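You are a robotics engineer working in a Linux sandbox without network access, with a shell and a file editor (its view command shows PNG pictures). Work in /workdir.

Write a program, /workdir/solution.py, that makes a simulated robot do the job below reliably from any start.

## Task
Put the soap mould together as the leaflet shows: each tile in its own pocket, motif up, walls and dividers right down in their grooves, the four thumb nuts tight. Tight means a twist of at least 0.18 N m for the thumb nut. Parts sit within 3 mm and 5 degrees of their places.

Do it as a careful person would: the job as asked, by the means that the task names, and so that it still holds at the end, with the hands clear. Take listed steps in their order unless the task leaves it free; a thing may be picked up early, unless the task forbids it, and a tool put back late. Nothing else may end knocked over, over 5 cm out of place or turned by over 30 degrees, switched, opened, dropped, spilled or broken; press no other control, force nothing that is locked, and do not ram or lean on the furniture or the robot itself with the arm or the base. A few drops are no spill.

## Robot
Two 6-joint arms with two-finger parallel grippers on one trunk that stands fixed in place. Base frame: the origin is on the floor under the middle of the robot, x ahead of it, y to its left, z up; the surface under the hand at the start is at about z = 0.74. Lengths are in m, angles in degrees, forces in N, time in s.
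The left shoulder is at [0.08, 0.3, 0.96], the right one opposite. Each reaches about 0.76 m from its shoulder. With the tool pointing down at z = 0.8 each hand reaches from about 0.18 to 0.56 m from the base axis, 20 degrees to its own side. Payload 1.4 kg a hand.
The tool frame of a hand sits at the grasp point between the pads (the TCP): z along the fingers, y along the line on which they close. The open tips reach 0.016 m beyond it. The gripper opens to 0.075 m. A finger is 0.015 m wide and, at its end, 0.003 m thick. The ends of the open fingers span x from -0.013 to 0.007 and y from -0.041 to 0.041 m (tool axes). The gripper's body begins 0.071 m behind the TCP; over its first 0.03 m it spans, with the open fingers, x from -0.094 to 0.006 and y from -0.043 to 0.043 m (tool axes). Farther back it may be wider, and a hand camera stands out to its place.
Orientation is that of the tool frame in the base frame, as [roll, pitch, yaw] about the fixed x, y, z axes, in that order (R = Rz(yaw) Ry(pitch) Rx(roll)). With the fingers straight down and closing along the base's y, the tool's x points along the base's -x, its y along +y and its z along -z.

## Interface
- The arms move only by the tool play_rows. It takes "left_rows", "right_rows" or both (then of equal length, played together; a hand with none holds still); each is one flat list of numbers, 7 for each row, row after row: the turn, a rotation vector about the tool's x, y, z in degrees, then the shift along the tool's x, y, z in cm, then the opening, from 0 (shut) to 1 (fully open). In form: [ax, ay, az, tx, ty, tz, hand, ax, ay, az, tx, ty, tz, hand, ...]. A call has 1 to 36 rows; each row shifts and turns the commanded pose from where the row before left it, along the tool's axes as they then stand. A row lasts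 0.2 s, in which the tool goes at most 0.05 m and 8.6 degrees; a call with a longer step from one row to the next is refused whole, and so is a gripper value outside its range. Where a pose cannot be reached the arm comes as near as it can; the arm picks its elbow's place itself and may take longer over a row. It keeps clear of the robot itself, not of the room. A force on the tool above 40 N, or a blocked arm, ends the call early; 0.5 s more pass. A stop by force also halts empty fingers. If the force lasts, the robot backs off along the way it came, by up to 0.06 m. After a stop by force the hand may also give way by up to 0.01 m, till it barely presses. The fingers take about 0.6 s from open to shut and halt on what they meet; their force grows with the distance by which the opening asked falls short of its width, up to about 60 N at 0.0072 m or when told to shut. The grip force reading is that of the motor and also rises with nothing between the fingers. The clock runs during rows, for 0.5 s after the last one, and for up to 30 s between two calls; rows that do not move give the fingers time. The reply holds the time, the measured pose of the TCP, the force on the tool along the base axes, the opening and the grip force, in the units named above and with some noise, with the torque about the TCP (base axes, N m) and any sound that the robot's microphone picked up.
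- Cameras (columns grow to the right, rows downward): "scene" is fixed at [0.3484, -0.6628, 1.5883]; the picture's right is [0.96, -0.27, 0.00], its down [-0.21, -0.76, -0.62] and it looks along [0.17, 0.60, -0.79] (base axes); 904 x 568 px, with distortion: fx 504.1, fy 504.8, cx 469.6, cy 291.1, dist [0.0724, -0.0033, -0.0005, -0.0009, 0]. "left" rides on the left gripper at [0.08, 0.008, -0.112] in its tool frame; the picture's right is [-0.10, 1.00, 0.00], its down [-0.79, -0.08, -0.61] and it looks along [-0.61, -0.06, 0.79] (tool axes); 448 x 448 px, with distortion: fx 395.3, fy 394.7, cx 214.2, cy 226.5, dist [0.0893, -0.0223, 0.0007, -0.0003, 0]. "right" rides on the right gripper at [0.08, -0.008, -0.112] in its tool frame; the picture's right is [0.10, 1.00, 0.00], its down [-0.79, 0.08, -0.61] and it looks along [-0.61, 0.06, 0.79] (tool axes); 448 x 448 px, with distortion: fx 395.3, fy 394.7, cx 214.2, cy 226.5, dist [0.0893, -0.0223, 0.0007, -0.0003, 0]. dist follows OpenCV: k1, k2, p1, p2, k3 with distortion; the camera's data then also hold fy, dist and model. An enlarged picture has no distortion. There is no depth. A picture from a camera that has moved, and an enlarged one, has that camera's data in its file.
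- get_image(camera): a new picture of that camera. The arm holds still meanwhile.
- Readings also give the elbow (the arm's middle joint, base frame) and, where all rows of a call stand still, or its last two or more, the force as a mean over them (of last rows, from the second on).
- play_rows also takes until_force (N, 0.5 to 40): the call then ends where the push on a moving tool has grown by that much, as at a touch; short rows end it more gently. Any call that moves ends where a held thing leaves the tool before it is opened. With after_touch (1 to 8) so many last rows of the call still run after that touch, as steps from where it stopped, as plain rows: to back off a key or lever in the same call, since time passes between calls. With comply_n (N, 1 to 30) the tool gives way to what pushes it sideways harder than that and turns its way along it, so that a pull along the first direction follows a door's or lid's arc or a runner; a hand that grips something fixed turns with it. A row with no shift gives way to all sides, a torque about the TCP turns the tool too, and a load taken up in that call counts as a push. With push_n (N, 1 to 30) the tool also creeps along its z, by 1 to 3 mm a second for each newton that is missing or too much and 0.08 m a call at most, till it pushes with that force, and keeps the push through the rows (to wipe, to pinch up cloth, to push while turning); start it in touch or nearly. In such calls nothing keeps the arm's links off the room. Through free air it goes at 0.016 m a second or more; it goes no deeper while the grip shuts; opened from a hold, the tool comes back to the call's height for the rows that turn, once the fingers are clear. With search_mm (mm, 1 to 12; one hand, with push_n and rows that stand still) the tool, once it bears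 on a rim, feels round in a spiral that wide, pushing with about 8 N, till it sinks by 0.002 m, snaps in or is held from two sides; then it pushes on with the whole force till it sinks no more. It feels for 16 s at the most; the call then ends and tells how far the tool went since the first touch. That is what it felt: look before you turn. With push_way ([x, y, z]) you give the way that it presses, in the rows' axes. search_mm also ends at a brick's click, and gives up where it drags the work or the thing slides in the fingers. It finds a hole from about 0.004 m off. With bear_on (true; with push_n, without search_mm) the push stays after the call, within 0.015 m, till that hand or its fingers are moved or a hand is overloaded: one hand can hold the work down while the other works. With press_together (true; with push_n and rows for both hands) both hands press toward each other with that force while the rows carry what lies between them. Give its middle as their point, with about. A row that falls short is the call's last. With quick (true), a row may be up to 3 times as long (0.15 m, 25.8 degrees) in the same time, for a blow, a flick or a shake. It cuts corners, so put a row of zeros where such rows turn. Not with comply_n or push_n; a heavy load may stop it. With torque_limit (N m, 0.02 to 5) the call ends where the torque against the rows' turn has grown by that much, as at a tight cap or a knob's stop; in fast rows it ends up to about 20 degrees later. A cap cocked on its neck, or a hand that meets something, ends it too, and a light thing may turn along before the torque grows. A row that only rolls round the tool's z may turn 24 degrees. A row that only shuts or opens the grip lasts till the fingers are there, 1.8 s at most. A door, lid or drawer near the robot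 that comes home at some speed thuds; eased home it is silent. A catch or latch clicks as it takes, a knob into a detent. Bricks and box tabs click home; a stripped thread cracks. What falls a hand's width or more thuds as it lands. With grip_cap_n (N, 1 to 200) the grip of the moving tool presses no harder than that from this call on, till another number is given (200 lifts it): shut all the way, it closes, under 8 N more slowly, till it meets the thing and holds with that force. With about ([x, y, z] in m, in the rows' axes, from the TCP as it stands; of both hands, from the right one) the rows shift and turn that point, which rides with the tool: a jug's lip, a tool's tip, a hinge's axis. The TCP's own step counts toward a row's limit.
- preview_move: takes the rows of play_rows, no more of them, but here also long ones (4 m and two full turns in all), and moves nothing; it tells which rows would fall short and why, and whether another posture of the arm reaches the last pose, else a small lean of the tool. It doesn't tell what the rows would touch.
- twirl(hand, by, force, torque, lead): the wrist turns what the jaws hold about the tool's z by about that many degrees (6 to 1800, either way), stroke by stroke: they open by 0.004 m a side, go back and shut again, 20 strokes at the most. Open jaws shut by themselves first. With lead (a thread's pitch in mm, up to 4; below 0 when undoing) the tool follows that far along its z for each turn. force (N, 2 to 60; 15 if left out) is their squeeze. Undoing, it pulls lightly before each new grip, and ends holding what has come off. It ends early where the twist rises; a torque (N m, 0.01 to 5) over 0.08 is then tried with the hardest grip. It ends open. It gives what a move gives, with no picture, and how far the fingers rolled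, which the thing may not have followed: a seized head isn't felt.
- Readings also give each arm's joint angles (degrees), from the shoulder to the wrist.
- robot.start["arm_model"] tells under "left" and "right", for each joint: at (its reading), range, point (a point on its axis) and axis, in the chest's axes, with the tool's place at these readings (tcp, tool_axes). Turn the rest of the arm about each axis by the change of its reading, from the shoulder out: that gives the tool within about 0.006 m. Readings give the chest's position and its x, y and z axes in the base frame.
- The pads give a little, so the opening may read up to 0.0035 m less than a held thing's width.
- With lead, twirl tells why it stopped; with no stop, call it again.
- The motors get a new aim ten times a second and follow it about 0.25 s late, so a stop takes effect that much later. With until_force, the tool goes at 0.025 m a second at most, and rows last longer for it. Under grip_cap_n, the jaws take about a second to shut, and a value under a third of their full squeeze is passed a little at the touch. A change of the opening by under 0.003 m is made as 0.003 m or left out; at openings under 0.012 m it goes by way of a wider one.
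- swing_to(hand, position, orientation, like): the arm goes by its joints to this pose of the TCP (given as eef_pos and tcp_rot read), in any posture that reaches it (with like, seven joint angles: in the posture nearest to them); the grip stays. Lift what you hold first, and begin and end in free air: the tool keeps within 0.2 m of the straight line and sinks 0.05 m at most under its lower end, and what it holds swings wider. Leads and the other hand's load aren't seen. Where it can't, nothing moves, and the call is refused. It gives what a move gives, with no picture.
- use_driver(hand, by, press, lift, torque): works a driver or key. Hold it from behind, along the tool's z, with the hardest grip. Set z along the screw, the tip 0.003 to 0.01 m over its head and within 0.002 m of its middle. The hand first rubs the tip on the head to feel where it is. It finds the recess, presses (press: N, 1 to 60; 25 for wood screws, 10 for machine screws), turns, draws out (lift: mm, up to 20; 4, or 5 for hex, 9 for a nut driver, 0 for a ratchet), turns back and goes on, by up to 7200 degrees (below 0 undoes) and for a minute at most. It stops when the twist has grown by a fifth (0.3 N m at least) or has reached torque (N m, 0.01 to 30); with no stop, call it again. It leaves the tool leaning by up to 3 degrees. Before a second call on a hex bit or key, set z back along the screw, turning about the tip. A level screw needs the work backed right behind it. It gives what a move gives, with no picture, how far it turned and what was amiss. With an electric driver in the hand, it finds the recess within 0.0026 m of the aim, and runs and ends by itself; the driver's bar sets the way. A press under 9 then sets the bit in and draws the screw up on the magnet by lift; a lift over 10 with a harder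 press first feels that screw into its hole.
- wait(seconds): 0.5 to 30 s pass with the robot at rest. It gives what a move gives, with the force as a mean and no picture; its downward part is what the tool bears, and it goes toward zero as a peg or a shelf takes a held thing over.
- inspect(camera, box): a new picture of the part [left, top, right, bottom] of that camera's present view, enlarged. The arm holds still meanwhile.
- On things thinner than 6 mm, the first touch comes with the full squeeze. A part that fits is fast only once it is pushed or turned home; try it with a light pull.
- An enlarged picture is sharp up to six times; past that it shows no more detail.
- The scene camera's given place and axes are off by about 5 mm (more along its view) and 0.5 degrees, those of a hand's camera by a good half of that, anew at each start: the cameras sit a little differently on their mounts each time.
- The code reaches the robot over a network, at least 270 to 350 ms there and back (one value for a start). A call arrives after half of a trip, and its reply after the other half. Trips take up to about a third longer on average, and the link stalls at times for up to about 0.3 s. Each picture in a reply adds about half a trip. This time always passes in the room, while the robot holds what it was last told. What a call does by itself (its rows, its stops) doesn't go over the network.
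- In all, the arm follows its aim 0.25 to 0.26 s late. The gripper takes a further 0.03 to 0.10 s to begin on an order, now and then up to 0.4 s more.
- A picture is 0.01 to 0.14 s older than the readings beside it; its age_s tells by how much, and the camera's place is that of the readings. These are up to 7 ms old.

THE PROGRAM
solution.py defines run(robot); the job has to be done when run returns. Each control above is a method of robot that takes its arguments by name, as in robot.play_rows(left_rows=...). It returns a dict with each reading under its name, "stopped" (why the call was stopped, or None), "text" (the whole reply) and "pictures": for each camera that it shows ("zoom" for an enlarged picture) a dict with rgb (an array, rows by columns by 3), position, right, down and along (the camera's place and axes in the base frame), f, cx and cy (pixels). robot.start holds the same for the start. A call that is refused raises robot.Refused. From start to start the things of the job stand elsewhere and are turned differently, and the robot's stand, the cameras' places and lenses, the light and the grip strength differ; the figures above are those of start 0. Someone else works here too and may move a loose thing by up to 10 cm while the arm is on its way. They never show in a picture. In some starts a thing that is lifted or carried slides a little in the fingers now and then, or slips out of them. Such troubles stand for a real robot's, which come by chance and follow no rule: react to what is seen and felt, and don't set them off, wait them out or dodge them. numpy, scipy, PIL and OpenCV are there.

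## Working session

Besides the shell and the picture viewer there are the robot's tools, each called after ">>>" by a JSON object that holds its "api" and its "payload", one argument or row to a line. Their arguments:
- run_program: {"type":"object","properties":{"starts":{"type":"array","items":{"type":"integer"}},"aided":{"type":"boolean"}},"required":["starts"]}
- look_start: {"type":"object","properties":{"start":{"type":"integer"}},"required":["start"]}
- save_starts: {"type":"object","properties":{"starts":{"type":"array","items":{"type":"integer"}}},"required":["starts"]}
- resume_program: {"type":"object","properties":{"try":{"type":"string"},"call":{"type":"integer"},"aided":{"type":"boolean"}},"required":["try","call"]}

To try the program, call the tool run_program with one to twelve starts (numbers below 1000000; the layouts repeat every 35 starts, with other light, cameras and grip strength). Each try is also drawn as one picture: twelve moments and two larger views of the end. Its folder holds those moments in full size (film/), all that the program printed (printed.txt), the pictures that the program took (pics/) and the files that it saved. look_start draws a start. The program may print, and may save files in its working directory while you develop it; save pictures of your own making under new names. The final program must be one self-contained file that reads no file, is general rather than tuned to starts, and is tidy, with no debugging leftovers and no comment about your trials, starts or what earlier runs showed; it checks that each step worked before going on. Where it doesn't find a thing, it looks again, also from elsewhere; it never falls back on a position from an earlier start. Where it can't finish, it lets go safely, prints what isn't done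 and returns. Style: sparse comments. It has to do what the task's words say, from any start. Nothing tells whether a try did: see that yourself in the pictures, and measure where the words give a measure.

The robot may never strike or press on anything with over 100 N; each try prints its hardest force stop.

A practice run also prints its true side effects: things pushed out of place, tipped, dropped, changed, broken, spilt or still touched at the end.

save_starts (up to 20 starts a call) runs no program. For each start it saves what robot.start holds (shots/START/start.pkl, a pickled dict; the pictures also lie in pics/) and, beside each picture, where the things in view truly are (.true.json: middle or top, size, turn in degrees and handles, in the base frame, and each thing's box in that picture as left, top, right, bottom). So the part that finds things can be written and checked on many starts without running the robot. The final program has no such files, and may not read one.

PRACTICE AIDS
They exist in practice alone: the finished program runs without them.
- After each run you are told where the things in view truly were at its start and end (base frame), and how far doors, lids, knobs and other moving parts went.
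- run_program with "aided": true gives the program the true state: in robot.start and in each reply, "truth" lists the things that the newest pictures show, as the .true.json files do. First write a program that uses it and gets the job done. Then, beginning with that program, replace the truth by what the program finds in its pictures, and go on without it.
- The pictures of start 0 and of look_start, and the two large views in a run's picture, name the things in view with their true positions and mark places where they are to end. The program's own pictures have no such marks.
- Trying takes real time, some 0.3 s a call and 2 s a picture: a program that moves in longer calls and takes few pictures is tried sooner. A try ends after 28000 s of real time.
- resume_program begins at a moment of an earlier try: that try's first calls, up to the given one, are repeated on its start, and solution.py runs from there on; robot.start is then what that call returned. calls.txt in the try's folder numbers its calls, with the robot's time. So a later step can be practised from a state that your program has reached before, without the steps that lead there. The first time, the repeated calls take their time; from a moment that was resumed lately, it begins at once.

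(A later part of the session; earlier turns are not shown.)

```bash
cd /workdir && cat src/40_plan.py
```

```text
# ---------------------------------------------------------------- planning

def grid(*ranges, step):
    axes = [np.linspace(a, b, int(np.ceil((b - a) / step)) + 1) for a, b in ranges]
    return np.array(list(itertools.product(*axes)))


def hull_points(box, step, margin):
    points = grid(*box, step=step)
    points = points[(abs(points[:, :, None] - np.array(box)) < 1e-9).any((1, 2))]
    return np.c_[points, np.full(len(points), margin)]


def gripper_points():
    """Points on a finger and on the rest of the hand, each with the room that it needs."""
    finger = []
    for z in np.r_[15.5:0:-3, -2:-61:-5.5] * MM:
        back, front, thick = (np.interp(-z, -FINGER[:, 0], FINGER[:, i]) for i in (1, 2, 3))
        room = np.interp(z, (-0.04, 0, 0.012), (0.003, 0.001, 0.0005))
        finger += [(x, y, z, room) for x, y in grid((back, front), (0, thick), step=0.0065) if y in (0, thick) or x in (back, front)]
    body = [hull_points([(-0.095, 0.006), (-0.048, 0.048), (-0.1, -0.06)], 0.014, 0.008),
            hull_points([(0.073, 0.097), (-0.02, 0.02), (-0.133, -0.109)], 0.013, 0.008),
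            [(x, 0, -0.132, 0.012) for x in (0.0, 0.02, 0.04, 0.06)],
            [(-0.044, 0, z, 0.045) for z in (-0.12, -0.15, -0.18, -0.21)]]
    return np.array(finger), np.vstack(body)


FINGER_POINTS, BODY_POINTS = gripper_points()
OUTER_POINTS = BODY_POINTS[(abs(BODY_POINTS[:, 1]) > 0.047) | (BODY_POINTS[:, 0] > 0.09) | (BODY_POINTS[:, 3] > 0.01)].astype(np.float32)
PART_POINTS = {kind: hull_points(s.hull[0], 0.007 if kind != 'base' else 0.02, 0) for kind, s in SHAPES.items() if s.size.any()}


def hand_points(opening, held=None):
    finger = FINGER_POINTS + (0, opening / 2, 0, 0)
    clouds = [finger, finger * (1, -1, 1, 1), BODY_POINTS]
    if held:
        clouds.append(np.c_[apply(held.T, PART_POINTS[held.kind][:, :3]), PART_POINTS[held.kind][:, 3]])
    return np.vstack(clouds)


def box_distance(points, boxes):
    d = np.maximum(boxes[:, :, 0] - points[:, None], points[:, None] - boxes[:, :, 1])
    return (np.linalg.norm(np.maximum(d, 0), axis=2) + np.minimum(d.max(2), 0)).min(1)


def clearance(T, cloud, things, enough=0.012, table=True):
    """The least room to spare between the points of a cloud at this pose and the things, the deck or the table."""
    points, need = apply(T, cloud[:, :3]), cloud[:, 3]
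    least = min(enough, (points[:, 2] - need).min() - TABLE) if table else enough
    low, high = (points - need[:, None]).min(0), (points + need[:, None]).max(0)
    for thing in [DECK, *things]:
        W, hull = thing.world, thing.shape.hull
        middle, half = apply(W, hull[0].mean(1)), abs(W[:3, :3]) @ np.ptp(hull[0], axis=1) / 2
        if np.maximum(low - middle - half, middle - half - high).max() < least:
            local = (points - W[:3, 3]) @ W[:3, :3]
            near = box_distance(local, hull) - need < least
            if near.any():
                least = min(least, (box_distance(local[near], thing.shape.boxes) - need[near]).min())
    return least


def in_sight(eye, points, things):
    hidden = [blocked(apply(inverse(t.world), eye), apply(inverse(t.world), points), t.shape.boxes) for t in [DECK, *things]]
    return ~np.any(hidden, 0)


def viewpoints(arm, target, distances, slopes=(25, 85), count=3000):
    """Postures from which the hand's camera sees the target over the fingers, with the directions that it looks in."""
    azimuth, slope, roll = RNG.uniform((-np.pi, slopes[0] * DEG, -np.pi), (np.pi, slopes[1] * DEG, np.pi), (count, 3)).T
    ways = np.c_[np.cos(azimuth) * np.cos(slope), np.sin(azimuth) * np.cos(slope), -np.sin(slope)]
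    level = unit(np.cross(ways, UP))
    right = level * np.cos(roll)[:, None] + np.cross(ways, level) * np.sin(roll)[:, None]
    C = np.tile(np.eye(4), (count, 1, 1))
    C[:, :3] = np.stack([right, np.cross(ways, right), ways, target - ways * RNG.uniform(*distances, (count, 1))], -1)
    poses = C @ pose(turn((-0.2, 0, 0))) @ inverse(arm.camera.T)
    postures = arm.solve(poses)
    good = (arm.ease(postures) > 4 * DEG) & (poses[:, 0, 3] > 0.22) & (poses[:, 2, 2] < -0.3)
    return postures[good], ways[good]


def overlooks(arm, targets, distances):
    """Postures for looking at any of the targets from well above everything."""
    postures = viewpoints(arm, RNG.choice(targets, 12000), distances, (40, 88), 12000)[0]
    poses = arm.truly(postures)
    extremes = poses @ np.array([(0, 0, 0.016, 1), (0.1, 0, -0.11, 1), (-0.096, 0, -0.047, 1), (-0.044, 0, -0.2, 1)]).T
    x, y, z = np.moveaxis(extremes[:, :3], 1, 0)
    return postures[(z.min(1) > TABLE + 0.135) & (x.max(1) < 0.64) & (abs(y * arm.side - 0.21).max(1) < 0.38) & (poses[:, 0, 3] > 0.24)]


CELLS = grid((0.2, 0.9), (-0.66, 0.66), (TABLE + 0.01,) * 2, step=0.03)
CELLS = CELLS[np.hypot(CELLS[:, 0] - 0.06, abs(CELLS[:, 1]) - 0.3) < 0.85]


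def coverage(cameras):
    """How well each hand camera's pose sees each cell of the table."""
    rows = []
    for C in cameras:
        x, y, z = apply(inverse(C), CELLS).T
        inside = (abs(x) < 0.5 * z) & (y > -0.52 * z) & (y < z * np.where(abs(x) < 0.2 * z, 0.3, -0.12))
        sight = C[:3, 3] - CELLS
        rows.append(np.minimum(0.4 * sight[:, 2] / (sight ** 2).sum(1), 1) * inside * in_sight(C[:3, 3], CELLS, []))
    return np.array(rows).reshape(-1, len(CELLS))


def raised(T, height):
    return shift(z=height) @ T


def lifted(arm, q, height):
    """A posture with the tool that high over the same spot, leaning outwards as far as the reach asks for."""
    T = arm.truly(q)
    if T[2, 3] >= height:
        return q
    T[2, 3] = height
    across = np.cross(unit((T[:3, 3] - arm.foot) * (1, 1, 0)), UP)
    leans = np.r_[0:60:3, -3:-30:-3] * DEG
    postures = arm.solve([about(T[:3, 3], across * lean) @ T for lean in leans])
    return postures[(np.minimum(arm.ease(postures), min(arm.ease(q), 3 * DEG)) - 0.02 * abs(leans)).argmax()]


def lookout(arm, T):
    """A pose near this one from which the robot's deck does not hide what is under the hand."""
    spot = np.r_[T[0, 3] - 0.03, T[1, 3], TABLE]
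    poses = np.array([about(T[:3, 3], (0, lean * DEG, 0)) @ T for lean in range(0, 31, 5)])
    for pose_, ease in zip(poses, arm.ease(arm.solve(poses))):
        if ease > 0 and in_sight((pose_ @ arm.camera.T)[:3, 3], spot[None], [])[0]:
            return pose_
    return T


def route(arm, goal, things):
    """Postures that lead to the goal by the lowest way over everything."""
    cloud = hand_points(max(arm.asked, arm.opening), arm.held)
    ends = [clearance(arm.truly(q), cloud, things) for q in (arm.q, goal)]
    best = None
    for height in TABLE + np.array([0.05, 0.075, 0.1, 0.125, 0.15, 0.18, 0.21, 0.25]):
        way = [arm.q, lifted(arm, arm.q, height), lifted(arm, goal, height), goal]
        fine = np.vstack([np.linspace(a, b, int(abs(b - a) @ (0.5, 0.5, 0.4, 0.3, 0.3, 0.2) / 0.012) + 2)
                          for a, b in zip(way, way[1:])])
        poses = arm.truly(fine)
        room = np.inf
        for T in RNG.permutation(poses):
            allowed = [end + 0.25 * gap(T, E)[0] - 0.002 for end, E in zip(ends, poses[[0, -1]])]
            room = min(room, clearance(T, cloud, things, 0.02) - min(0.015, *allowed))
            if best and room < best[0]:
                break
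        if not best or room > best[0]:
            best = room, [q for q, last in zip(way[1:], way) if abs(q - last).max() > 1e-6]
        if room >= 0:
            break
    return best[1]


# ---------------------------------------------------------------- taking parts and giving them to their places

# For each kind: the fingertips' height over its underside, their places along it, and how far the tool may lean across it.
GRIPS = {'tile': (7, (0, 8, 16), 0), 'long wall': (29, (0, 14, 45, 60), 24), 'end wall': (31, (0, 15, 30), 20),
         'long divider': (33, (0, 14, 45), 4), 'cross divider': (33, (18, 32, 45), 4), 'bar': (2, (0, 15, 30, 50), 0),
         'nut': (3.2, (0,), 0)}
# How far a part travels straight down into its place.
ENTRY = {'tile': 0.0054, 'long wall': 0.071, 'end wall': 0.05, 'long divider': 0.05, 'cross divider': 0.05, 'bar': 0.021,
         'nut': 0.0046}
HOVER = 0.03
TIPS = corners([(-0.005, 0.0065), (-0.0024, 0.0024), (0.0155, 0.0155)])


def tip_pose(yaw, tilt, point, depth=0.0):
    """The tool's pose with the fingers, that far up from their tips, over a point and their lowest corner at its height."""
    T = downward(yaw, tilt)
    T[:3, 3] = np.array(point) - np.r_[apply(T, TIPS.mean(0) - UP * depth)[:2], apply(T, TIPS)[:, 2].min()]
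    return T


def stance(thing):
    """The frame under the middle of a thing as it lies, and its size in that frame."""
    W, size = thing.world, thing.shape.size
    up = 1 if abs(W[2, 1]) > abs(W[2, 2]) else 2
    z = W[:3, up] * np.sign(W[2, up])
    return pose(np.c_[W[:3, 0], np.cross(z, W[:3, 0]), z], apply(W, UP * size[2] / 2) - z * size[up] / 2), size[[0, 3 - up, up]]


def upright(thing):
    return thing.world[2, 2] > 0.71


@functools.lru_cache(maxsize=None)
def grasps_of(kind, height):
    """Poses of the tool in the frame under a part, and how bad each is."""
    places = sorted({side * place for place in GRIPS[kind][1] for side in (1, -1)})
    yaws, tilts = (range(0, 360, 20), range(-15, 36, 10)) if kind == 'nut' else ((0, 180), range(-25, 46, 5))
    options = list(itertools.product(yaws, tilts, places))
    depth, scale = 0.006 * (kind == 'nut'), 12 if kind == 'tile' else 25
    poses = [tip_pose(yaw * DEG, tilt * DEG, (place * MM, 0, height * MM), depth) for yaw, tilt, place in options]
    return np.array(poses), np.array([((tilt - 5) / 20) ** 2 + (place / scale) ** 2 for _, tilt, place in options])


def off_deck(poses, margin):
    """Whether the hand stays that far from the front of the robot's deck at these poses."""
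    front, top = apply(DECK.world, DECK.shape.boxes[0, :, 1])[::2]
    good = np.ones(poses.shape[:-2], bool)
    near = poses[..., 0, 3] < front + 0.24
    x, z = np.moveaxis(poses[near][:, ::2, :3].astype(np.float32) @ OUTER_POINTS[:, :3].T + poses[near][:, ::2, 3:], 1, 0)
    good[near] = (np.maximum(x - front, z - top) - OUTER_POINTS[:, 3]).min(1, initial=1) > margin
    return good


def strain(arm, poses, rise, slack=0.0):
    """How awkward it is for the arm to be at these poses and that much above them."""
    q = arm.solve(np.array([poses, raised(poses, rise)]))
    ease = arm.ease(q).min(0)
    good = (ease > -slack) & off_deck(poses, -0.1 * slack) & off_deck(arm.forward(q[0]), -0.004 - 0.1 * slack)
    return np.where(good, (np.maximum(20 * DEG - ease, 0) / (10 * DEG)) ** 2 + ((q[0, ..., 4] - np.pi / 2) / 0.9) ** 2, np.inf)


def leaning(W, grasps, lean):
    return W @ about(UP * 0.04, (lean, 0, 0)) @ grasps


class Plan:
    def __init__(self, arm, part, grasp, lean, width, opening, goal, least, cost):
        self.arm, self.part, self.grasp, self.lean, self.width, self.opening = arm, part, grasp, lean, width, opening
        self.goal, self.least, self.cost = goal, least, cost

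    def pick(self):
        return leaning(self.part.world, self.grasp, self.lean)


def plans(arm, part, things, goals=None, entry=0.0, at=None, offered=False):
    """Ways to take a part, where it lies or as it is offered upright, and to put it at one of the goals; the likeliest first."""
    lying = Thing(part.kind, np.eye(4) if offered else part.world if at is None else at)
    F, (_, width, height) = stance(lying)
    tips, _, most = GRIPS[part.kind] if upright(lying) else (np.interp(height / MM, (5, 18, 50), (1, 6, 33)), 0, 0)
    grasps, cost = grasps_of(part.kind, tips)
    grasps = inverse(lying.world) @ F @ grasps
    others = [t for t in things if t is not part]
    leans = np.arange(-most, most + 1, 4) * DEG if not offered else np.zeros(1)
    poses = np.array([leaning(lying.world, grasps, lean) for lean in leans])
    total = (cost + (leans[:, None] / (7 * DEG)) ** 2 + (0 if offered else strain(arm, poses, HOVER)))[None]
    if goals is not None and total.min() < np.inf:
        total = total + strain(arm, np.array(goals)[:, None] @ grasps, entry + 0.008)[:, None]

    @functools.lru_cache(maxsize=None)
    def take(l, g):
        options = []
        for spare in np.array([0.018, 0.011, 0.006]) if not offered else ():
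            opening = min(width + spare + 0.02 * abs(leans[l]), WIDEST)
            cloud = hand_points(opening)
            if clearance(poses[l, g], hand_points(opening + 0.02), [lying], table=False) < 0.001 or clearance(poses[l, g], cloud, []) < 0:
                break
            options.append((min(clearance(poses[l, g], cloud, others, table=False), spare / 2 - 0.0005), opening))
            if options[-1][0] > 0.005:
                break
        return (1, min(width + 0.022, WIDEST)) if offered else max(options, default=(-1, 0))

    @functools.lru_cache(maxsize=None)
    def give(k, g):
        return 1 if goals is None else clearance(goals[k] @ grasps[g], hand_points(width + 0.003), others, table=False)

    for k, l, g in zip(*np.unravel_index(np.argsort(total, None)[:np.isfinite(total).sum()], total.shape)):
        room, opening = take(l, g)
        if room > 0.0003 and give(k, g) > 0:
            crowding = (max(0.005 - room, 0) / 0.002) ** 2 + (max(0.003 - give(k, g), 0) / 0.0015) ** 2
            yield Plan(arm, part, grasps[g], leans[l], width, opening, goals and goals[k], total[k, l, g], total[k, l, g] + crowding)
        if take.cache_info().misses + give.cache_info().misses > 1200:
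            return


def plan(*arguments, **options):
    """The best of those ways, or None."""
    best = None
    for way in plans(*arguments, **options):
        if best and way.least > best.cost - 0.3:
            break
        best = way if not best or way.cost < best.cost else best
    return best


def handover(giver, taker, part, things, goals, entry):
    """A way for one hand to take a part as it lies, one for the other hand to take it over, and the part's pose meanwhile."""
    gives = list(itertools.islice(plans(giver, part, things), 40))
    takes = list(itertools.islice(plans(taker, part, things, goals, entry, offered=True), 60)) if gives else []
    meetings = np.array([pose(turn(unit(RNG.normal(size=3)) * np.pi * RNG.random() ** 0.4), p) @ shift(z=-part.shape.size[2] / 2)
                         for p in RNG.uniform((0.32, -0.12, TABLE + 0.17), (0.52, 0.12, TABLE + 0.3), (2500, 3))])

    @functools.lru_cache(maxsize=None)
    def ease(way):
        return way.arm.ease(way.arm.solve([meetings @ way.grasp, meetings @ way.grasp @ shift(z=-0.05)])).min(0)

    tried = 0
    for give, take in sorted(itertools.product(gives, takes), key=lambda pair: pair[0].cost + pair[1].cost):
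        hand = hand_things(give.grasp, give.width) + hand_things(give.grasp, give.opening)
        if min(clearance(shift(z=9) @ take.grasp, hand_points(w), [Thing(t.kind, shift(z=9) @ t.T) for t in hand])
               for w in (take.width, take.opening)) < 0.003:
            continue
        both = np.minimum(ease(give), ease(take))
        for i in np.argsort(-both)[:20]:
            if both[i] > 8 * DEG and all(
                    clearance(meetings[i] @ a.grasp, hand_points(a.opening), things + b.arm.limbs(b.arm.solve(meetings[i] @ b.grasp))) > 0.01
                    for a, b in ((give, take), (take, give))):
                return give, take, meetings[i]
        tried += 1
        if tried == 15:
            break
    return None


class Slot:
    """A place in the base's frame: what goes there, and the poses that it may have."""

    def __init__(self, name, x, y, z, *yaws):
        self.name, self.kind = name, 'tile' if name in POCKETS else name
        self.poses = [flat(x * MM, y * MM, z * MM, yaw * DEG) for yaw in yaws]
        self.part, self.tight = None, False

    @property
    def done(self):
        return self.part is not None and (self.tight or self.kind != 'nut')


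NUT_SEAT = (PLATE + 60) * MM


def leaflet():
    return [
        [Slot(colour, x, y, PLATE - POCKET_DEPTH, 90, -90) for colour, (x, y) in sorted(POCKETS.items(), key=lambda p: abs(p[1][0]))],
        [Slot('long wall', 0, y, PLATE, 180 * (y > 0)) for y in (83.5, -83.5)],
        [Slot('end wall', x, 0, PLATE, np.sign(x) * 90) for x in (89, -89)],
        [Slot('long divider', 0, 0, PLATE, 0, 180)],
        [Slot('cross divider', x, 0, PLATE, 90, -90) for x in (28.5, -28.5)],
        [Slot('bar', x, 0, PLATE + 50, 90, -90) for x in (104, -104)],
        [Slot('nut', x, y, STUD_TOP - ENTRY['nut'] / MM, *range(0, 360, 20)) for x, y in STUDS],
    ]


def nut_pose(nut, yaw, tilt):
    return tip_pose(yaw, tilt, nut.world[:3, 3] + UP * GRIPS['nut'][0] * MM, 0.006)


def strokes(arms, nut):
    """The arm and the tilt that turn a nut farthest in one stroke, and the headings at which a stroke begins and ends."""
    options = []
    for arm, tilt in itertools.product(arms, np.array([0, 8, 15, 22, 30, 36]) * DEG):
        yaws = np.angle(planar(nut.world)[0] - complex(*arm.foot[:2])) + np.arange(150, -150, -3) * DEG
        good = arm.ease(arm.solve([nut_pose(nut, yaw, tilt) for yaw in yaws])) > 4 * DEG
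        for fine, run in itertools.groupby(zip(good, yaws), lambda pair: pair[0]):
            run = [yaw for _, yaw in run]
            options += [(run[0] - run[-1] - 1.5 * tilt, arm, tilt, run[0], run[-1])] * int(fine and len(run) > 10)
    if not options:
        raise Trouble('no hand can turn a nut there')
    return max(options, key=lambda option: option[0])[1:]


# ---------------------------------------------------------------- moving things about on the table (places are complex numbers)

def planar(T):
    return complex(T[0, 3], T[1, 3]), yaw_of(T)


def footprint(thing):
    F, size = stance(thing)
    return apply(F, grid((-size[0] / 2, size[0] / 2), (-size[1] / 2, size[1] / 2), (0, 0), step=0.012))[:, :2] @ (1, 1j)


def gaps(size, spots, yaws, things):
    """The gaps between each thing and a rectangle at each of these places."""
    rows = np.zeros((len(things), len(spots)))
    for row, thing in zip(rows, things):
        local = (footprint(thing) - spots[:, None]) * np.exp(-1j * (yaws + 0 * spots.real))[:, None]
        row[:] = np.hypot(np.maximum(abs(local.real) - size[0] / 2, 0), np.maximum(abs(local.imag) - size[1] / 2, 0)).min(1)
    return rows


def border(things):
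    """The outline, anticlockwise, of the part of the table that is known to be there because things lie on it."""
    points = np.concatenate([footprint(t) for t in things])
    return cv2.convexHull(np.c_[points.real, points.imag].astype(np.float32))[:, 0] @ (1, 1j)


def overhang(outline, size, spots, yaws):
    ends = spots[:, None] + np.exp(1j * (yaws + 0 * spots.real))[:, None] * (np.array(rectangle(*size[:2])) @ (1, 1j))
    sides = np.roll(outline, -1) - outline
    return -((ends[..., None] - outline) * np.conj(sides) / abs(sides)).imag.min((1, 2))


def awkwardness(arms, kind, spots, yaws, limit=0.48):
    """How hard it is to reach a part at these places: the tool can lean out along the part, but not across it."""
    out = np.array([spots - complex(*arm.foot[:2]) for arm in arms])
    gain = 0.035 if kind == 'nut' else 0.14 * abs(np.cos(np.angle(out) - yaws)) ** 1.3
    return (np.maximum((abs(out) - gain).min(0) - limit, 0) / 0.012) ** 2


def trouble_of_moving(things):
    return np.array([1e4 if t.parent else {'nut': 2, 'tile': 3, 'bar': 8, 'end wall': 15, 'long wall': 15}.get(t.kind, 1e4) for t in things])


def base_target(base, needs, things, outline):
    """A place for the base at which the arms reach all the open slots, and the things that are in the way there."""
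    here, yaw = planar(base.world)
    spots = np.r_[here, RNG.uniform((0.38, -0.09), (0.56, 0.09), (2500, 2)) @ (1, 1j)]
    yaws = yaw + np.r_[0, RNG.uniform(-1, 1, 2500)]
    cost = 4 * (spots != here) + abs(spots - here) / 0.1 + abs(yaws - yaw) / 0.5
    cost += (np.maximum(overhang(outline, base.shape.size, spots, yaws) - 0.012, 0) / 0.003) ** 2
    cost += (np.maximum(0.42 - spots.real, 0) / 0.015) ** 2
    for slot, detours in needs:
        offset, angle = planar(slot.poses[0])
        hard = {arm: awkwardness([arm], slot.kind, spots + offset * np.exp(1j * yaws), yaws + angle) for arm in detours}
        cost += np.min([hard[arm] + 5 * np.maximum(hard[arm] - 7, 0) + detours[arm] for arm in detours], 0)
    best = np.r_[0, np.argsort(cost)[:1000]]
    spots, yaws, cost = spots[best], yaws[best], cost[best]
    room = np.array([gaps(base.shape.size, here + s * (spots - here), yaw + s * (yaws - yaw), things) for s in np.linspace(0, 1, 9)])
    blocking = (room.min(0) < np.minimum(0.01, room[0] - 0.003)) | (room[-1] < np.minimum(0.014, room[0] - 0.003))
    i = (cost + trouble_of_moving(things) @ blocking).argmin()
    return flat(spots[i].real, spots[i].imag, TABLE, yaws[i]), [t for t, b in zip(things, blocking[:, i]) if b]


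def base_drag(arms, base, target, studs, things):
    """For each hand a stud to pinch and the tool's pose there, such that together they can take the base to the target."""
    path = np.array([between(base.world, target, s) for s in np.linspace(0, 1, 5)])
    attitudes = list(itertools.product(np.arange(-60, 61, 15) * DEG, np.arange(0, 46, 7.5) * DEG))
    options = {arm: [] for arm in arms}
    for arm, stud in itertools.product(arms, studs):
        poses = np.array([[tip_pose(yaw, tilt, apply(B, stud), 0.007) for yaw, tilt in attitudes] for B in path])
        cost = strain(arm, poses, HOVER).max(0) + [(tilt / 0.4) ** 2 + (yaw + 0.15 * arm.side) ** 2 for yaw, tilt in attitudes]
        for i in np.argsort(cost)[:12]:
            if cost[i] < np.inf and all(clearance(T, hand_points(0.026), things + [Thing('base', B)]) > 0.002 for T, B in zip(poses[:, i], path)):
                options[arm].append((cost[i], stud, poses[:, i]))
    for pair in sorted(itertools.product(*options.values()), key=lambda pair: pair[0][0] + pair[1][0]):
        (_, one, left), (_, other, right) = pair
        if one is not other and all(clearance(A, hand_points(0.026), hand_things(B, 0.026), 0.03) > 0.025 for A, B in zip(left, right)):
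            return {arm: (stud, poses[0]) for arm, (_, stud, poses) in zip(arms, pair)}
    return None


def free_places(part, things, outline, cost_of):
    """Poses on the table for a part as it lies, with room round them; the cheapest first."""
    F, size = stance(part)
    spots, yaws = RNG.uniform((0.25, -0.58), (0.58, 0.58), (3000, 2)) @ (1, 1j), RNG.uniform(-np.pi, np.pi, 3000)
    cost = cost_of(spots, yaws) + abs(spots - planar(F)[0]) / 0.15 + (np.maximum(0.34 - spots.real, 0) / 0.03) ** 2
    cost += (np.maximum(overhang(outline, size, spots, yaws) - 0.005, 0) / 0.004) ** 2
    others = [t for t in things if t is not part]
    wanted = np.array([0.06 if t.kind == 'base' else 0.04 if stance(t)[1][2] > 0.03 else 0.025 for t in others])[:, None]
    room = gaps(size, spots, yaws, others)
    cost += np.where(room.min(0) > 0.012, ((np.maximum(1 - room / wanted, 0) / 0.2) ** 2).max(0), np.inf)
    return [flat(spots[i].real, spots[i].imag, TABLE, yaws[i]) @ inverse(F) @ part.world for i in np.argsort(cost)[:40] if cost[i] < 50]


def touching(arm, points, count=5000):
    """Poses in which the shut fingertips' lowest corner is at one of the points."""
    spots = RNG.choice(points, count)
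    azimuth, tilt, roll = RNG.uniform((-0.7, 0, -2), (0.7, 0.95, 2), (count, 3)).T
    azimuth += np.arctan2(*(spots - arm.foot).T[1::-1])
    poses = np.array([downward(a, t) @ flat(0, 0, 0, r) for a, t, r in zip(azimuth, tilt, roll)])
    tips = poses[:, :3, :3] @ TIPS.T
    poses[:, :3, 3] = spots - tips[np.arange(count), :, tips[:, 2].argmin(1)]
    return poses, tilt


def slide_plan(arm, thing, riders, things, outline, cost_of):
    """A touch with shut fingers, a straight move that lowers the cost, and what is in its way. A rack is pulled by a divider."""
    F, size = stance(thing)
    here, yaw = planar(F)
    others = [t for t in things if t is not thing and t not in riders]
    moves = RNG.uniform(0.02, 0.24, 1500) * np.exp(2j * np.pi * RNG.random(1500))
    if riders:
        back = F[:3, 1] * np.sign(F[:3, 1] @ (F[:3, 3] - arm.foot))
        first = min(riders, key=lambda t: t.world[:3, 3] @ back)
        points = [F[:3, 3] + back * ((first.world[:3, 3] - F[:3, 3]) @ back + d) + UP * 0.041 + F[:3, 0] * 0.01 * s
                  for d in (0.016, 0.02, 0.024) for s in (-1, 0, 1)]
        moves = abs(moves) * complex(*-back[:2]) * np.exp(0.1j * np.angle(moves))
        size = SHAPES['long divider'].size[0], size[1]
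    else:
        a, b = size[:2] / 2 - np.minimum(size[:2] / 2, (0.022, 0.01))
        points = apply(F, grid((-a, a), (-b, b), (size[2],) * 2, step=0.007))
    moves = np.r_[0, moves]
    room = np.array([gaps(size, here + s * moves, yaw, others) for s in np.linspace(0, 1, 9)])
    blocking = room.min(0) < np.minimum(0.012, room[0] - 0.002)
    crowding = np.where(blocking, 0, np.maximum(0.03 - room[-1], 0) / 0.01).max(0) ** 2
    cost = cost_of(moves) + abs(moves) / 0.15 + crowding + trouble_of_moving(others) @ blocking
    beyond = overhang(outline, size, here + moves, yaw)
    cost[beyond > max(beyond[0], 0) + 0.02] = np.inf
    poses, tilt = touching(arm, points)
    start = strain(arm, poses, 0.02)
    effort = (tilt / 0.35) ** 2 + (abs(poses[:, :2, 3] @ (1, 1j) - here) / 0.06) ** 2
    good = np.argsort(start + effort)[:min(np.isfinite(start).sum(), 900)]
    poses, start, effort, cloud = poses[good], start[good], effort[good], hand_points(0)
    free = functools.lru_cache(None)(lambda i: clearance(raised(poses[i], 0.003), cloud, things) > (0.003 if riders else 0.001))
    better = [k for k in np.argsort(cost) if cost[k] < 0.8 * cost[0] - 0.5]
    for k in [better[int(rank) - 1] for rank in np.unique(np.geomspace(1, len(better), 30).round())] if better and len(good) else ():
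        ways = np.array([shift(s * moves[k].real, s * moves[k].imag) @ poses for s in (0.25, 0.5, 0.75, 1)])
        total = np.maximum(strain(arm, ways[1::2], 0.02).max(0), start) + effort
        staying = [t for t, b in zip(others, blocking[:, k]) if not b]
        for i in itertools.islice(filter(free, np.argsort(total)[:np.isfinite(total).sum()]), 12):
            if all(clearance(T, cloud, staying, table=False) > 0.004 for T in ways[:, i]):
                return inverse(thing.world) @ poses[i], shift(moves[k].real, moves[k].imag), [t for t in others if t not in staying]
    return None
```

```bash
cd /workdir && cat src/50_find.py src/60_job.py
```

```text
# ---------------------------------------------------------------- finding things anywhere on the table

# Logarithms of red and of blue over green.
COLOURS = {'wood': (0.11, -0.22), 'dark wood': (0.32, -0.3), 'white': (0, -0.02), 'brass': (0.24, -0.76), 'red': (0.75, 0),
           'pink': (0.21, 0.07), 'purple': (0.2, 0.39), 'blue': (-0.34, 0.25), 'teal': (-0.74, 0.02), 'yellow': (0.03, -0.45),
           'orange': (0.37, -0.53)}
MATERIALS = {'base': 'wood', 'long wall': 'wood', 'end wall': 'wood', 'long divider': 'white', 'cross divider': 'white',
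             'bar': 'dark wood', 'rack': 'dark wood', 'nut': 'brass'}


def likeness(rgb, colour):
    """How well pixels match a colour, paler or deeper as the light may make it."""
    tone, wanted = np.log(rgb + np.float32(8)), np.array(COLOURS[MATERIALS.get(colour, colour)], np.float32)
    chroma = tone[..., ::2] - tone[..., 1:2]
    depth = np.clip(chroma @ wanted / (wanted @ wanted), np.interp(rgb.max(-1), (200, 255), (0.75, 0.45)), 1.5)
    match = 1 / (1 + ((chroma - depth[..., None] * wanted) ** 2).sum(-1) / (0.2 if colour == 'nut' else 0.1) ** 2) ** 2
    return np.where(rgb.min(-1) > 225, np.maximum(match, 0.4), match) * (rgb.max(-1) > 35)


def straight_edges(view):
    finder = cv2.createLineSegmentDetector(cv2.LSD_REFINE_STD)
    found = [finder.detect(cv2.sqrt(view.rgb[..., c] * np.float32(255)).astype(np.uint8))[0] for c in (0, 1)]
    ends = np.vstack([np.zeros((0, 1, 4))] + [f for f in found if f is not None]).reshape(-1, 2, 2)
    return ends[view.inside(ends.mean(1)) & (np.linalg.norm(ends[:, 0] - ends[:, 1], axis=1) > 12)]


class Rest:
    """A way in which a part can lie, by the turn that takes it there and its height over the table."""

    def __init__(self, kind, angles=(0, 0, 0), height=0.0):
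        R, size = turn(np.array(angles) * DEG), SHAPES[kind].size
        self.size = abs(R) @ size
        self.top = TABLE + height + self.size[2]
        self.T = pose(R, (0, 0, self.top - self.size[2] / 2) - R[:, 2] * size[2] / 2)
        a, b = self.size[:2]
        if kind == 'nut':
            self.outline = np.array([(a / 2 * np.cos(k), b / 2 * np.sin(k)) for k in np.arange(21) * np.pi / 10])
        else:
            ring = rectangle(a, b)
            self.outline = np.vstack([np.linspace(p, q, int(np.hypot(*np.subtract(p, q)) ** 0.5 * 30) + 2)[:-1]
                                      for p, q in zip(ring, ring[1:] + ring[:1])] + ring[:1])
        self.face = self.outline[::2] * (0.94 if kind == 'base' else 0.65)

    def guesses(self, view, name):
        """Places (x, y, yaw) that would explain something in the picture."""
        if name == 'nut':
            _, _, stats, middles = cv2.connectedComponentsWithStats((likeness(cv2.blur(view.rgb, (3, 3)), name) > 0.3) * view.free)
            spots = view.on_plane(middles[1:][stats[1:, 4] > 20], self.top - 0.002)
            return (np.c_[spots, 0 * spots[:, 0]][:, None] + grid((-0.004, 0.004), (-0.004, 0.004), (0, 0), step=0.002)).reshape(-1, 3)
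        if view.lines is None:
            view.lines = straight_edges(view)
        ends = view.on_plane(view.lines.reshape(-1, 2), self.top).reshape(-1, 2, 2)
        ends = np.vstack([ends, ends[:, ::-1]])
        length, along = np.linalg.norm(ends[:, 1] - ends[:, 0], axis=1), unit(ends[:, 1] - ends[:, 0])
        rows = []
        for (a, b), extra in ((self.size[:2], 0), (self.size[1::-1], np.pi / 2)):
            k = (length > 0.2 * a) & (length < a + 0.008) & (a > 0.03)
            for side in (1, -1):
                middle = ends[k, 0] + along[k] * a / 2 + side * along[k, ::-1] * (-1, 1) * b / 2
                rows.append(np.c_[middle, np.arctan2(along[k, 1], along[k, 0]) + extra])
        return np.vstack(rows)

    def rate(self, view, places, name):
        """How much of the top's outline and colour the picture shows at each place, and the share of it that is in view."""
        def pixels(points):
            z = places[:, :1] + 1j * places[:, 1:2] + np.exp(1j * places[:, 2:]) * (points @ (1, 1j))
            uv = view.project(np.stack([z.real, z.imag, 0 * z.real + self.top], -1))
            return uv, np.moveaxis(np.clip(np.round(uv), 0, view.size - 1).astype(int), -1, 0)
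        uv, (u, v) = pixels(self.outline)
        seen, way = view.inside(uv[:, :-1]), np.diff(uv, axis=1)
        layer = np.round(np.arctan2(way[..., 0], -way[..., 1]) / np.pi * DIRECTIONS).astype(int) % DIRECTIONS
        edge = (view.edge_maps(2.0)[layer, v[:, :-1] + 1, u[:, :-1] + 1] * seen).mean(1) / 50
        uv, (u, v) = pixels(self.face)
        seen_face = view.inside(uv)
        colour = (likeness(view.rgb[v, u], name) * seen_face).sum(1) / np.maximum(seen_face.sum(1), 1)
        return edge * colour, seen.mean(1)


def candidates(views, name, rests, count):
    """The likeliest poses of a thing."""
    found = []
    for rest in rests:
        places = [np.zeros((0, 3))]
        for view in views:
            guesses = rest.guesses(view, name)
            guesses = guesses[(guesses[:, 0] > 0.17) & (np.hypot(guesses[:, 0] - 0.06, abs(guesses[:, 1]) - 0.3) < 0.88)]
            if len(guesses):
                value, share = rest.rate(view, guesses, name)
                places.append(guesses[np.argsort(-value / (share + 0.3))[:60]])
        places = np.vstack(places)
        if len(places):
            value, share = np.sum([rest.rate(view, places, name) for view in views], 0)
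            found += zip(value / (share + 0.7), places, [rest] * len(places))
    best = []
    for value, place, rest in sorted(found, key=lambda f: -f[0]):
        if value < 0.08 or len(best) == count:
            break
        if not any(rest is r and np.hypot(*(place - p)[:2]) < 0.008 and abs(wrap(place[2] - p[2], np.pi)) < 0.1 for p, r in best):
            best.append((place, rest))
    return [flat(*place[:2], 0, place[2]) @ rest.T for place, rest in best]


def overlap(a, b):
    middle = a.shape.hull[0].mean(1)
    inner = middle + (PART_POINTS[a.kind][:, :3] - middle) * np.maximum(1 - 0.008 / a.shape.size, 0)
    return gap(a.world, b.world)[0] < 0.3 and box_distance(apply(inverse(b.world) @ a.world, inner), b.shape.boxes).min() < 0.001


def surface(thing):
    """A ring of points on whichever face is uppermost."""
    W, size, k = thing.world, thing.shape.size, np.arange(24) * np.pi / 12
    axis = abs(W[2, :3]).argmax()
    ring = np.roll(np.c_[np.full(24, 0.5 * np.sign(W[2, axis])), 0.35 * np.cos(k), 0.35 * np.sin(k)], axis, 1)
    return apply(W, ring * size + UP * size[2] / 2) + UP * 0.0005


def showing(view, points, things):
    uv = view.project(points)
    return uv[view.inside(uv) & in_sight(view.camera.world[:3, 3], points, [*things, *view.screens])]


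def shade(views, points, colour, things=()):
    """How well the points match a colour where the views show them."""
    pixels = [view.rgb[tuple(np.round(showing(view, points, things)).astype(int).T[::-1])] for view in views]
    return np.r_[0, likeness(np.vstack([np.zeros((0, 3))] + pixels), colour)].mean()


def best_views(views, thing, count=4):
    points = surface(thing)
    worth = [len(showing(v, points, [])) * v.f[0] / np.linalg.norm(v.camera.world[:3, 3] - points.mean(0)) for v in views]
    return [views[i] for i in np.argsort(worth)[::-1][:count] if worth[i] > 0]


def examine(views, thing, prior, others, riders=(), closely=True):
    """Fits a thing to the views that show it best, each of which may be a little off, and tells how well they bear it out."""
    views = best_views(views, thing)
    cameras = {view.camera: view.doubt for view in views}
    fit = Fit(views, [thing, *riders], {thing: prior, **cameras}, others, spacing=4)
    fit.search([thing, *cameras] if len(views) == 1 else [thing], count=800)
    for camera in cameras if closely else ():
        fit.search([camera], count=300)
    support, points = fit.refine((4.0, 3.0, 2.0, 1.5)).support()
    for camera in cameras:
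        camera.T = fit.start[camera]
    return support * points / (points + 3)


def flipped(thing, axis):
    return thing.T @ about(UP * thing.shape.size[2] / 2, np.eye(3)[axis] * np.pi)


def orient(views, thing, prior, others, axis, riders=()):
    """Like examine, but also tries the thing the other way round."""
    options = []
    for T in (thing.T, flipped(thing, axis)):
        thing.T = T
        value = examine(views, thing, prior, others, riders)
        stripe = apply(thing.world, grid((-0.04, 0.04), (-0.098, -0.096), (0.0201, 0.0201), step=0.004))
        options.append((value + (shade(views, stripe, 'red', others) if thing.kind == 'base' else 0), value, thing.T))
    _, value, thing.T = max(options, key=lambda option: option[0])
    return value


def find_base(views, base, riders, known):
    """Moves the base to its likeliest place, and tells how well the views bear that out."""
    options = []
    for T in candidates(views, 'base', [Rest('base')], 6):
        base.T = T
        options.append((examine(views, base, on_table(3, 2), known, riders, False), base.T))
    value, base.T = max(options, key=lambda option: option[0], default=(0, base.T))
    return orient(views, base, on_table(1.5, 1), known, 2, riders) if value > 0.4 else 0


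def find_rack(views, rack, dividers, known):
    """Finds the rack by the dividers that stand in it, and tells whether it did."""
    options = []
    for T in candidates(views, 'cross divider', [Rest(d.kind, height=0.006) for d in dividers[:2]], 6):
        for y in RACK_SLOTS:
            rack.T = T @ shift(y=-y, z=-0.006)
            if not any(overlap(rack, t) for t in known):
                options.append((examine(views, rack, on_table((6, 2), 1.5), known, dividers, False), rack.T))
    value, rack.T = max(options, key=lambda option: option[0], default=(0, rack.T))
    options = []
    for order in np.array([np.roll([d.T for d in dividers], k, 0) for k in range(3)]):
        for divider, T in zip(dividers, order):
            divider.T = T
        options.append((examine(views, rack, on_table((6, 2), 1), known, dividers), rack.T, order))
    value, rack.T, order = max(options, key=lambda option: option[0])
    for divider, T in zip(dividers, order):
        divider.T = T
    return value > 0.66


def detect(views, wanted, known, fallen=False):
    """Moves the wanted things to where the views show them, and gives those that they do show."""
    found, before = [], {t: t.T for t in wanted}
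    for name in dict.fromkeys(t.name for t in wanted):
        group = [t for t in wanted if t.name == name]
        kind, options = group[0].kind, []
        rests = [Rest(kind)]
        if fallen and kind != 'rack':
            rests += [Rest(kind, angles, height) for angles in ((0, 0, 0), (90, 0, 0)) for height in (0, 0.01, 0.02)][1:]
        for T in candidates(views, name, rests, len(group) * (8 if fallen else 3) + 3):
            trial = Thing(kind, T, name)
            if not any(overlap(trial, t) for t in known + found):
                value = examine(views, trial, sliding(trial, 3 + fallen, 2 + fallen), known + found, closely=False)
                if shade(best_views(views, trial), surface(trial), name, known + found) > 0.25:
                    options.append((value, trial))
        for value, trial in sorted(options, key=lambda option: -option[0]):
            if value > 0.5 and group and not any(overlap(trial, t) for t in known + found):
                found.append(min(group, key=lambda t: gap(t.T, trial.T)[0]))
                group.remove(found[-1])
                found[-1].T = trial.T
    for thing in list(found):
        others, prior = [t for t in known + found if t is not thing], sliding(thing, 1.5, 1)
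        axis = 2 if 'wall' in thing.kind else 0 if fallen and ('divider' in thing.kind or thing.kind == 'nut') else None
        if (examine(views, thing, prior, others) if axis is None else orient(views, thing, prior, others, axis)) < 0.68:
            found.remove(thing)
            thing.T = before[thing]
        elif 'wall' in thing.kind and not upright(thing) and thing.T[:3, 0] @ before[thing][:3, 0] < 0:
            thing.T = flipped(thing, 1)
    return found

# ---------------------------------------------------------------- what is known of the table, and how the hands look at it

def bump(point, width):
    return np.exp(-0.5 * ((CELLS[:, :2] - point[:2]) ** 2).sum(1) / width ** 2)


def sliding(thing, mm, degrees):
    """A prior for a thing that may have slid and turned; one that lies on others may also have tilted."""
    loose = 0.0 if grounded(thing) else 0.6
    s = spread((mm, mm, loose * mm), (loose * degrees, loose * degrees, degrees))
    return (np.kron(np.eye(2), thing.world[:3, :3].T) * s)[:, s > 0]


def grounded(thing):
    F = stance(thing)[0]
    return abs(F[2, 3] - TABLE) < 0.003 and F[2, 2] > 0.997


class Lookout:
    def __init__(self, robot):
        self.rig = Rig(robot)
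        self.steps = leaflet()
        self.slots = sum(self.steps, [])
        self.base, self.rack = Thing('base', np.eye(4)), Thing('rack', np.eye(4))
        self.parts = [Thing(slot.kind, np.eye(4), slot.name) for slot in self.slots]
        for part, y in zip([p for p in self.parts if 'divider' in p.kind], RACK_SLOTS):
            part.parent, part.T = self.rack, shift(y=y, z=0.006)
        self.things = []
        self.alarm = self.outline = self.rack_home = self.arranged = None

    def around(self, *but):
        return [t for t in self.things if t not in but]

    def riders(self, thing):
        return [t for t in self.parts if t.parent is thing]

    def loose(self):
        return [t for t in self.parts if t in self.things and t.parent in (None, self.rack)]

    def lost(self):
        return [t for t in (self.base, self.rack, *self.parts) if t not in self.things and t.parent is None]

    def lose(self, thing):
        for part in [thing] + self.riders(thing) * (thing is self.rack):
            part.attach(None)
            self.things = self.around(part, *self.riders(part) * (part is self.base))
        self.alarm = thing.world[:3, 3]

    def obstacles(self, arm):
        return self.around(arm.held) + self.rig.other(arm).body()

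    def swing(self, arm, T, opening=None):
        goal = arm.solve(T) if np.ndim(T) == 2 else T
        if arm.ease(goal) < -6 * DEG:
            raise Trouble(f'the {arm.name} arm cannot reach there')
        if opening is not None and not arm.held:
            arm.asked = opening
        self.rig.follow({arm: self.rig.rows_through(arm, route(arm, goal, self.obstacles(arm)) or [goal])})
        arm.fix = np.eye(4)
        arm.take(arm.read)

    def park(self, arm, outwards=40):
        rest = np.array([-outwards, 12, 92, 76, 90, 0]) * DEG
        if abs(arm.q - rest).max() > 5 * DEG:
            self.swing(arm, rest)

    def use(self, arm):
        self.park(self.rig.other(arm))

    def find_mount(self, arm):
        """Finds how the camera sits on the hand from the open fingers in its picture."""
        self.rig.grip({arm: WIDEST})
        fingers = Thing('fingers', np.eye(4), parent=arm.tool)
        fit = Fit([View(self.rig.picture(arm.name), arm.camera)], [fingers], {arm.camera: spread(3, 0.25)}, spacing=3)
        if fit.search(count=6000).search(count=300).refine().support()[0] < 0.55:
            fit.undo()

    def spot_base(self):
        """Finds the base in the scene camera's picture, moving the arms if they hide it."""
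        rig, best = self.rig, (0, None)
        wide = View(rig.robot.start['pictures']['scene'], rig.scene)
        uv = wide.project(grid((0.3, 0.8), (-0.25, 0.25), (TABLE, TABLE), step=0.5))
        half = min(max(np.ptp(uv, axis=0) / wide.size), 1) * wide.size / 2
        middle = np.clip(uv.mean(0), half, wide.size - half)
        self.park(rig.left)
        for outwards in (40, 75, -10, -50):
            self.park(rig.right, outwards)
            picture = rig.picture('scene', np.r_[middle - half, middle + half])
            view = View(picture, Node(camera_pose(picture)), rig.left.body() + rig.right.body(), spread((3, 3, 12), 0.3))
            value = find_base([view], self.base, [], []) * len(showing(view, surface(self.base), [])) / 24
            best = max(best, (value, self.base.T), key=lambda option: option[0])
            if value > 0.75:
                break
        if best[0] < 0.4:
            raise Trouble('the base is nowhere to be seen')
        self.base.T, self.things = best[1], [self.base]

    def calibrate(self, arm):
        """Learns where the hand truly is from pictures of the base, and gives those pictures."""
        self.use(arm)
        arm.forget()
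        postures = overlooks(arm, apply(self.base.world, grid((-0.04, 0.04), (-0.04, 0.04), (0.02, 0.02), step=0.02)), (0.22, 0.44))[:150]
        views = []
        for _ in range(min(16, len(postures))):
            if len(views) < 2:
                worth = 0.1 * RNG.random(len(postures)) - (arm.truly(postures) @ arm.camera.T)[:, 2, 2]
            else:
                worth = np.linalg.slogdet(arm.camera_doubt(postures))[1] - 0.3 * abs(postures - arm.q).max(1)
            self.swing(arm, postures[worth.argmax()], WIDEST)
            postures = np.delete(postures, worth.argmax(), 0)
            view = self.rig.look(arm).frozen()
            fit = Fit([view], [self.base], {view.camera: np.linalg.cholesky(arm.camera_doubt(arm.q))})
            support, points = fit.search(count=20000 if len(views) < 3 else 4000).search(count=300).refine().support()
            if support > 0.68 and points > 60:
                arm.learn(view.camera.T, fit.error(view.camera))
                views.append(view)
            if len(views) == 6:
                break
        if len(views) < 4:
            raise Trouble(f'the {arm.name} camera does not make out the base')
        return views

    def prepare(self):
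        for arm in self.rig.arms:
            self.find_mount(arm)
        self.spot_base()
        for arm in self.rig.arms:
            views = self.calibrate(arm)
        orient(views, self.base, on_table(0.3, 0.1), [], 2)
        DECK.T = shift(*np.mean([apply(arm.links[0], arm.foot) - arm.foot for arm in self.rig.arms], 0)[:2], TABLE)
        self.search()
        self.outline, self.rack_home = border(self.things), self.rack.T if self.rack in self.things else None

    def scan(self, wanted, count):
        """Pictures from the free hands of the cells that are most wanted; lowers the want for those seen."""
        pool, rows = [], []
        for arm in [arm for arm in self.rig.arms if not arm.held]:
            weight = wanted * np.clip(0.6 + 5 * arm.side * CELLS[:, 1], 0.01, 1)
            postures = overlooks(arm, RNG.choice(CELLS, 500, p=weight / weight.sum()), (0.25, 0.5))[:400]
            pool += [(arm, q, C[:3, 3]) for q, C in zip(postures, arm.truly(postures) @ arm.camera.T)]
            rows.append(coverage(arm.truly(postures) @ arm.camera.T))
        seen, eyes, chosen, views = np.vstack(rows), np.array([eye for *_, eye in pool]), [], []
        for _ in range(count if pool else 0):
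            best = (seen @ wanted).argmax()
            chosen.append(pool[best])
            wanted *= 1 - 0.7 * seen[best]
            seen[np.linalg.norm(eyes - eyes[best], axis=1) < 0.06] *= 0.5
        for arm, q, _ in sorted(chosen, key=lambda c: (c[0].side, c[1][0])):
            self.use(arm)
            self.swing(arm, q, WIDEST)
            views.append(self.rig.look(arm).frozen())
        return views

    def review(self, views):
        """Gives up the things that these views should show and do not."""
        for thing in [t for t in self.things if t.parent is None]:
            others = self.around(thing, *self.riders(thing))
            clear = [v for v in views if len(showing(v, surface(thing), others)) >= 18]
            if clear and thing in self.things:
                before = thing.T
                if examine(clear, thing, sliding(thing, 3, 2), others, self.riders(thing)) < 0.6:
                    thing.T = before
                    self.lose(thing)

    def recognise(self, views, fallen, least):
        """Looks for the lost things in these views; gives the places of those that fewer than the least number show."""
        base, rack, doubtful = self.base, self.rack, []
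        if base in self.lost() and find_base(views, base, self.riders(base), self.things) > 0.68:
            self.things += [base] + self.riders(base)
        if rack in self.lost() and self.riders(rack) and find_rack(views, rack, self.riders(rack), self.things):
            self.things += [rack] + self.riders(rack)
        for thing in detect(views, [t for t in self.lost() if t is not base and not self.riders(t)], self.things, fallen):
            if sum(len(showing(v, surface(thing), self.things)) >= 8 for v in views) < least:
                doubtful.append(thing.world[:3, 3])
            else:
                self.things.append(thing)
        for part in self.loose():
            if 'divider' in part.kind and upright(part) and rack in self.things and gap(part.world, rack.world)[0] < 0.06:
                part.attach(rack)
        return doubtful

    def search(self):
        """Looks over the table, first round the spot where something happened, till everything is found."""
        spot, views = self.alarm, []
        wanted = np.ones(len(CELLS)) if spot is None else bump(spot, 0.08)
        for turn_, count in enumerate((12, 3, 3, 4, 4) if spot is None else (3, 3, 4, 6, 6)):
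            views = (views + self.scan(wanted, count))[-20:]
            if spot is not None:
                self.review(views[-count:])
            doubtful = self.recognise(views, spot is not None or turn_ > 2, 2 if turn_ < 3 else 1)
            self.alarm = None
            if not self.lost():
                return
            near_deck = bump(np.array([0.26, 0]), 0.13) * any(t.kind == 'nut' for t in self.lost())
            wanted = wanted / wanted.max() * (1 + 4 * near_deck) + sum(bump(point, 0.05) for point in doubtful)
            wanted += 0 if spot is None else 0.5 * bump(self.lost()[0].world[:3, 3], 0.12 + 0.1 * turn_)

    def sight(self, arm, thing, reach=5):
        """Fits a thing and its neighbours to a new picture from this hand."""
        F, size = stance(thing)
        near = [t for t in self.things if t.parent is None]
        near = [t for t, room in zip(near, gaps(size, np.array([planar(F)[0]]), planar(F)[1], near)) if room < 0.07]
        main = thing.chain()[-1]
        priors = {t: sliding(t, reach, 0.6 * reach) if t is main else sliding(t, 3, 1.5) for t in near}
        priors.update({t: spread((3, 0.3, 0), (1, 0, 0)) for t in self.riders(self.rack) if self.rack in near})
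        priors[arm.tool] = spread(1.5, 0.3)
        view = self.rig.look(arm)
        fit = Fit([view], near + [r for t in near for r in self.riders(t)], priors, self.things)
        fit.search([main, arm.tool], [main] + self.riders(main))
        for t in priors:
            if t not in (main, arm.tool):
                fit.search([t], [t] + self.riders(t), 500)
        support, points = fit.refine().support(thing)
        gone = [t for t in near if fit.support(t)[0] < 0.25 and len(showing(view, surface(t), self.around(t))) > 15
                and shade([view], surface(t), t.name, self.around(t)) < 0.15]
        gone += [thing] * int(support < 0.55 or points < 12)
        if gone:
            fit.undo()
            for t in gone:
                self.lose(t)
            raise Trouble(f'the {gone[-1].name} is not where it was')
        arm.keep_fix()

    def observe(self, arm, goal, part):
        """Brings this hand's camera to where it sees the ends of the part go into their places."""
        length, _, height = part.shape.size
        entry = ENTRY[part.kind]
        points = apply(goal, grid((-length / 2, length / 2), (0, 0), (max(entry, height) + 0.002, entry + height), step=length / 6))
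        postures, ways = viewpoints(arm, points.mean(0), max(0.2, 0.06 + 0.85 * length) + np.array([0, 0.14]), (20, 60))
        cameras = arm.truly(postures) @ arm.camera.T
        facing = abs(ways @ goal[:3, 1]) if part.kind != 'nut' else np.hypot(*ways.T[:2])
        worth = facing - 2 * np.linalg.norm(cameras[:, :3, 3] - points.mean(0), axis=1) - 0.05 * abs(postures - arm.q).max(1)
        worth[arm.truly(postures)[:, 0, 3] > 0.62] = -np.inf
        things, cloud, best = self.obstacles(arm), hand_points(WIDEST), (-np.inf, None)
        hand = self.rig.other(arm).body()
        things += [Thing(t.kind, raised(t.world, rise)) for t in hand for rise in (-entry - 0.012, 0.03)]
        for i in np.argsort(-worth)[:200]:
            if worth[i] <= best[0]:
                break
            X = apply(inverse(cameras[i]), points)
            uv = X[:, :2] / X[:, 2:]
            seen = (abs(uv[:, 0]) < 0.5) & (uv[:, 1] > -0.54) & (uv[:, 1] < 0.1) & in_sight(cameras[i, :3, 3], points, hand)
            value = worth[i] + 2 * (seen.mean() - 1)
            if value > best[0] and clearance(arm.truly(postures[i]), cloud, things, 0.03) >= 0.025:
                best = value, postures[i]
        if best[1] is not None:
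            self.swing(arm, best[1], WIDEST)
        return best[1] is not None

    def watch(self, arms, part, doubt, mould=True):
        """Fits a part in the hand or just let go, and the mould under it, to new pictures from these hands."""
        views = [self.rig.look(arm) for arm in arms]
        mould = [self.base] + [t for t in self.riders(self.base) if t is not part] if mould else []
        held, size = part.parent is arms[0].tool, part.shape.size
        tilts = np.minimum(0.004 / np.maximum(size[1::-1], 0.02) / DEG, 5) * (1 if size[2] < size[1] else (0.05, 1.5))
        for k in (doubt, 3):
            priors = {t: on_table(0.35 * doubt, 0.1 * doubt) for t in mould if t.kind != 'tile'}
            priors.update({arm.tool: spread(1.5 * doubt, 0.3 * doubt) for arm in arms if mould or arm is not arms[0]})
            priors.update({self.base: on_table(3 * k, 1.2 * k)} if mould else {})
            priors[part] = pinched(part, k) if held else spread((1, 1, 3), (*tilts, 0.5))
            fit = Fit(views, [part] + mould, priors, self.things, spacing=4)
            if mould:
                fit.search([self.base] + [arm.tool for arm in arms], mould, 4000)
            fit.search([part] + [arm.tool for arm in arms[1:] if not mould], [part], 3000).refine()
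            share = [fit.support(t) for t in (part, self.base)]
            if all(support > 0.5 or points < 15 for support, points in share):
                for arm in arms:
                    arm.keep_fix()
                return
            fit.undo()
        missing = part if share[1][0] > 0.5 or share[1][1] < 15 else self.base
        if missing is self.base or not held:
            self.lose(missing)
        raise Trouble(f'the {missing.name} is not where it should be')


def pinched(part, k):
    """A prior for a part that may have slid and turned between the pads."""
    return np.kron(np.eye(2), part.T[:3, :3].T) * spread((3 * k, 0.3, 2 * k), (0.2, 3 * k, 0.2))
```

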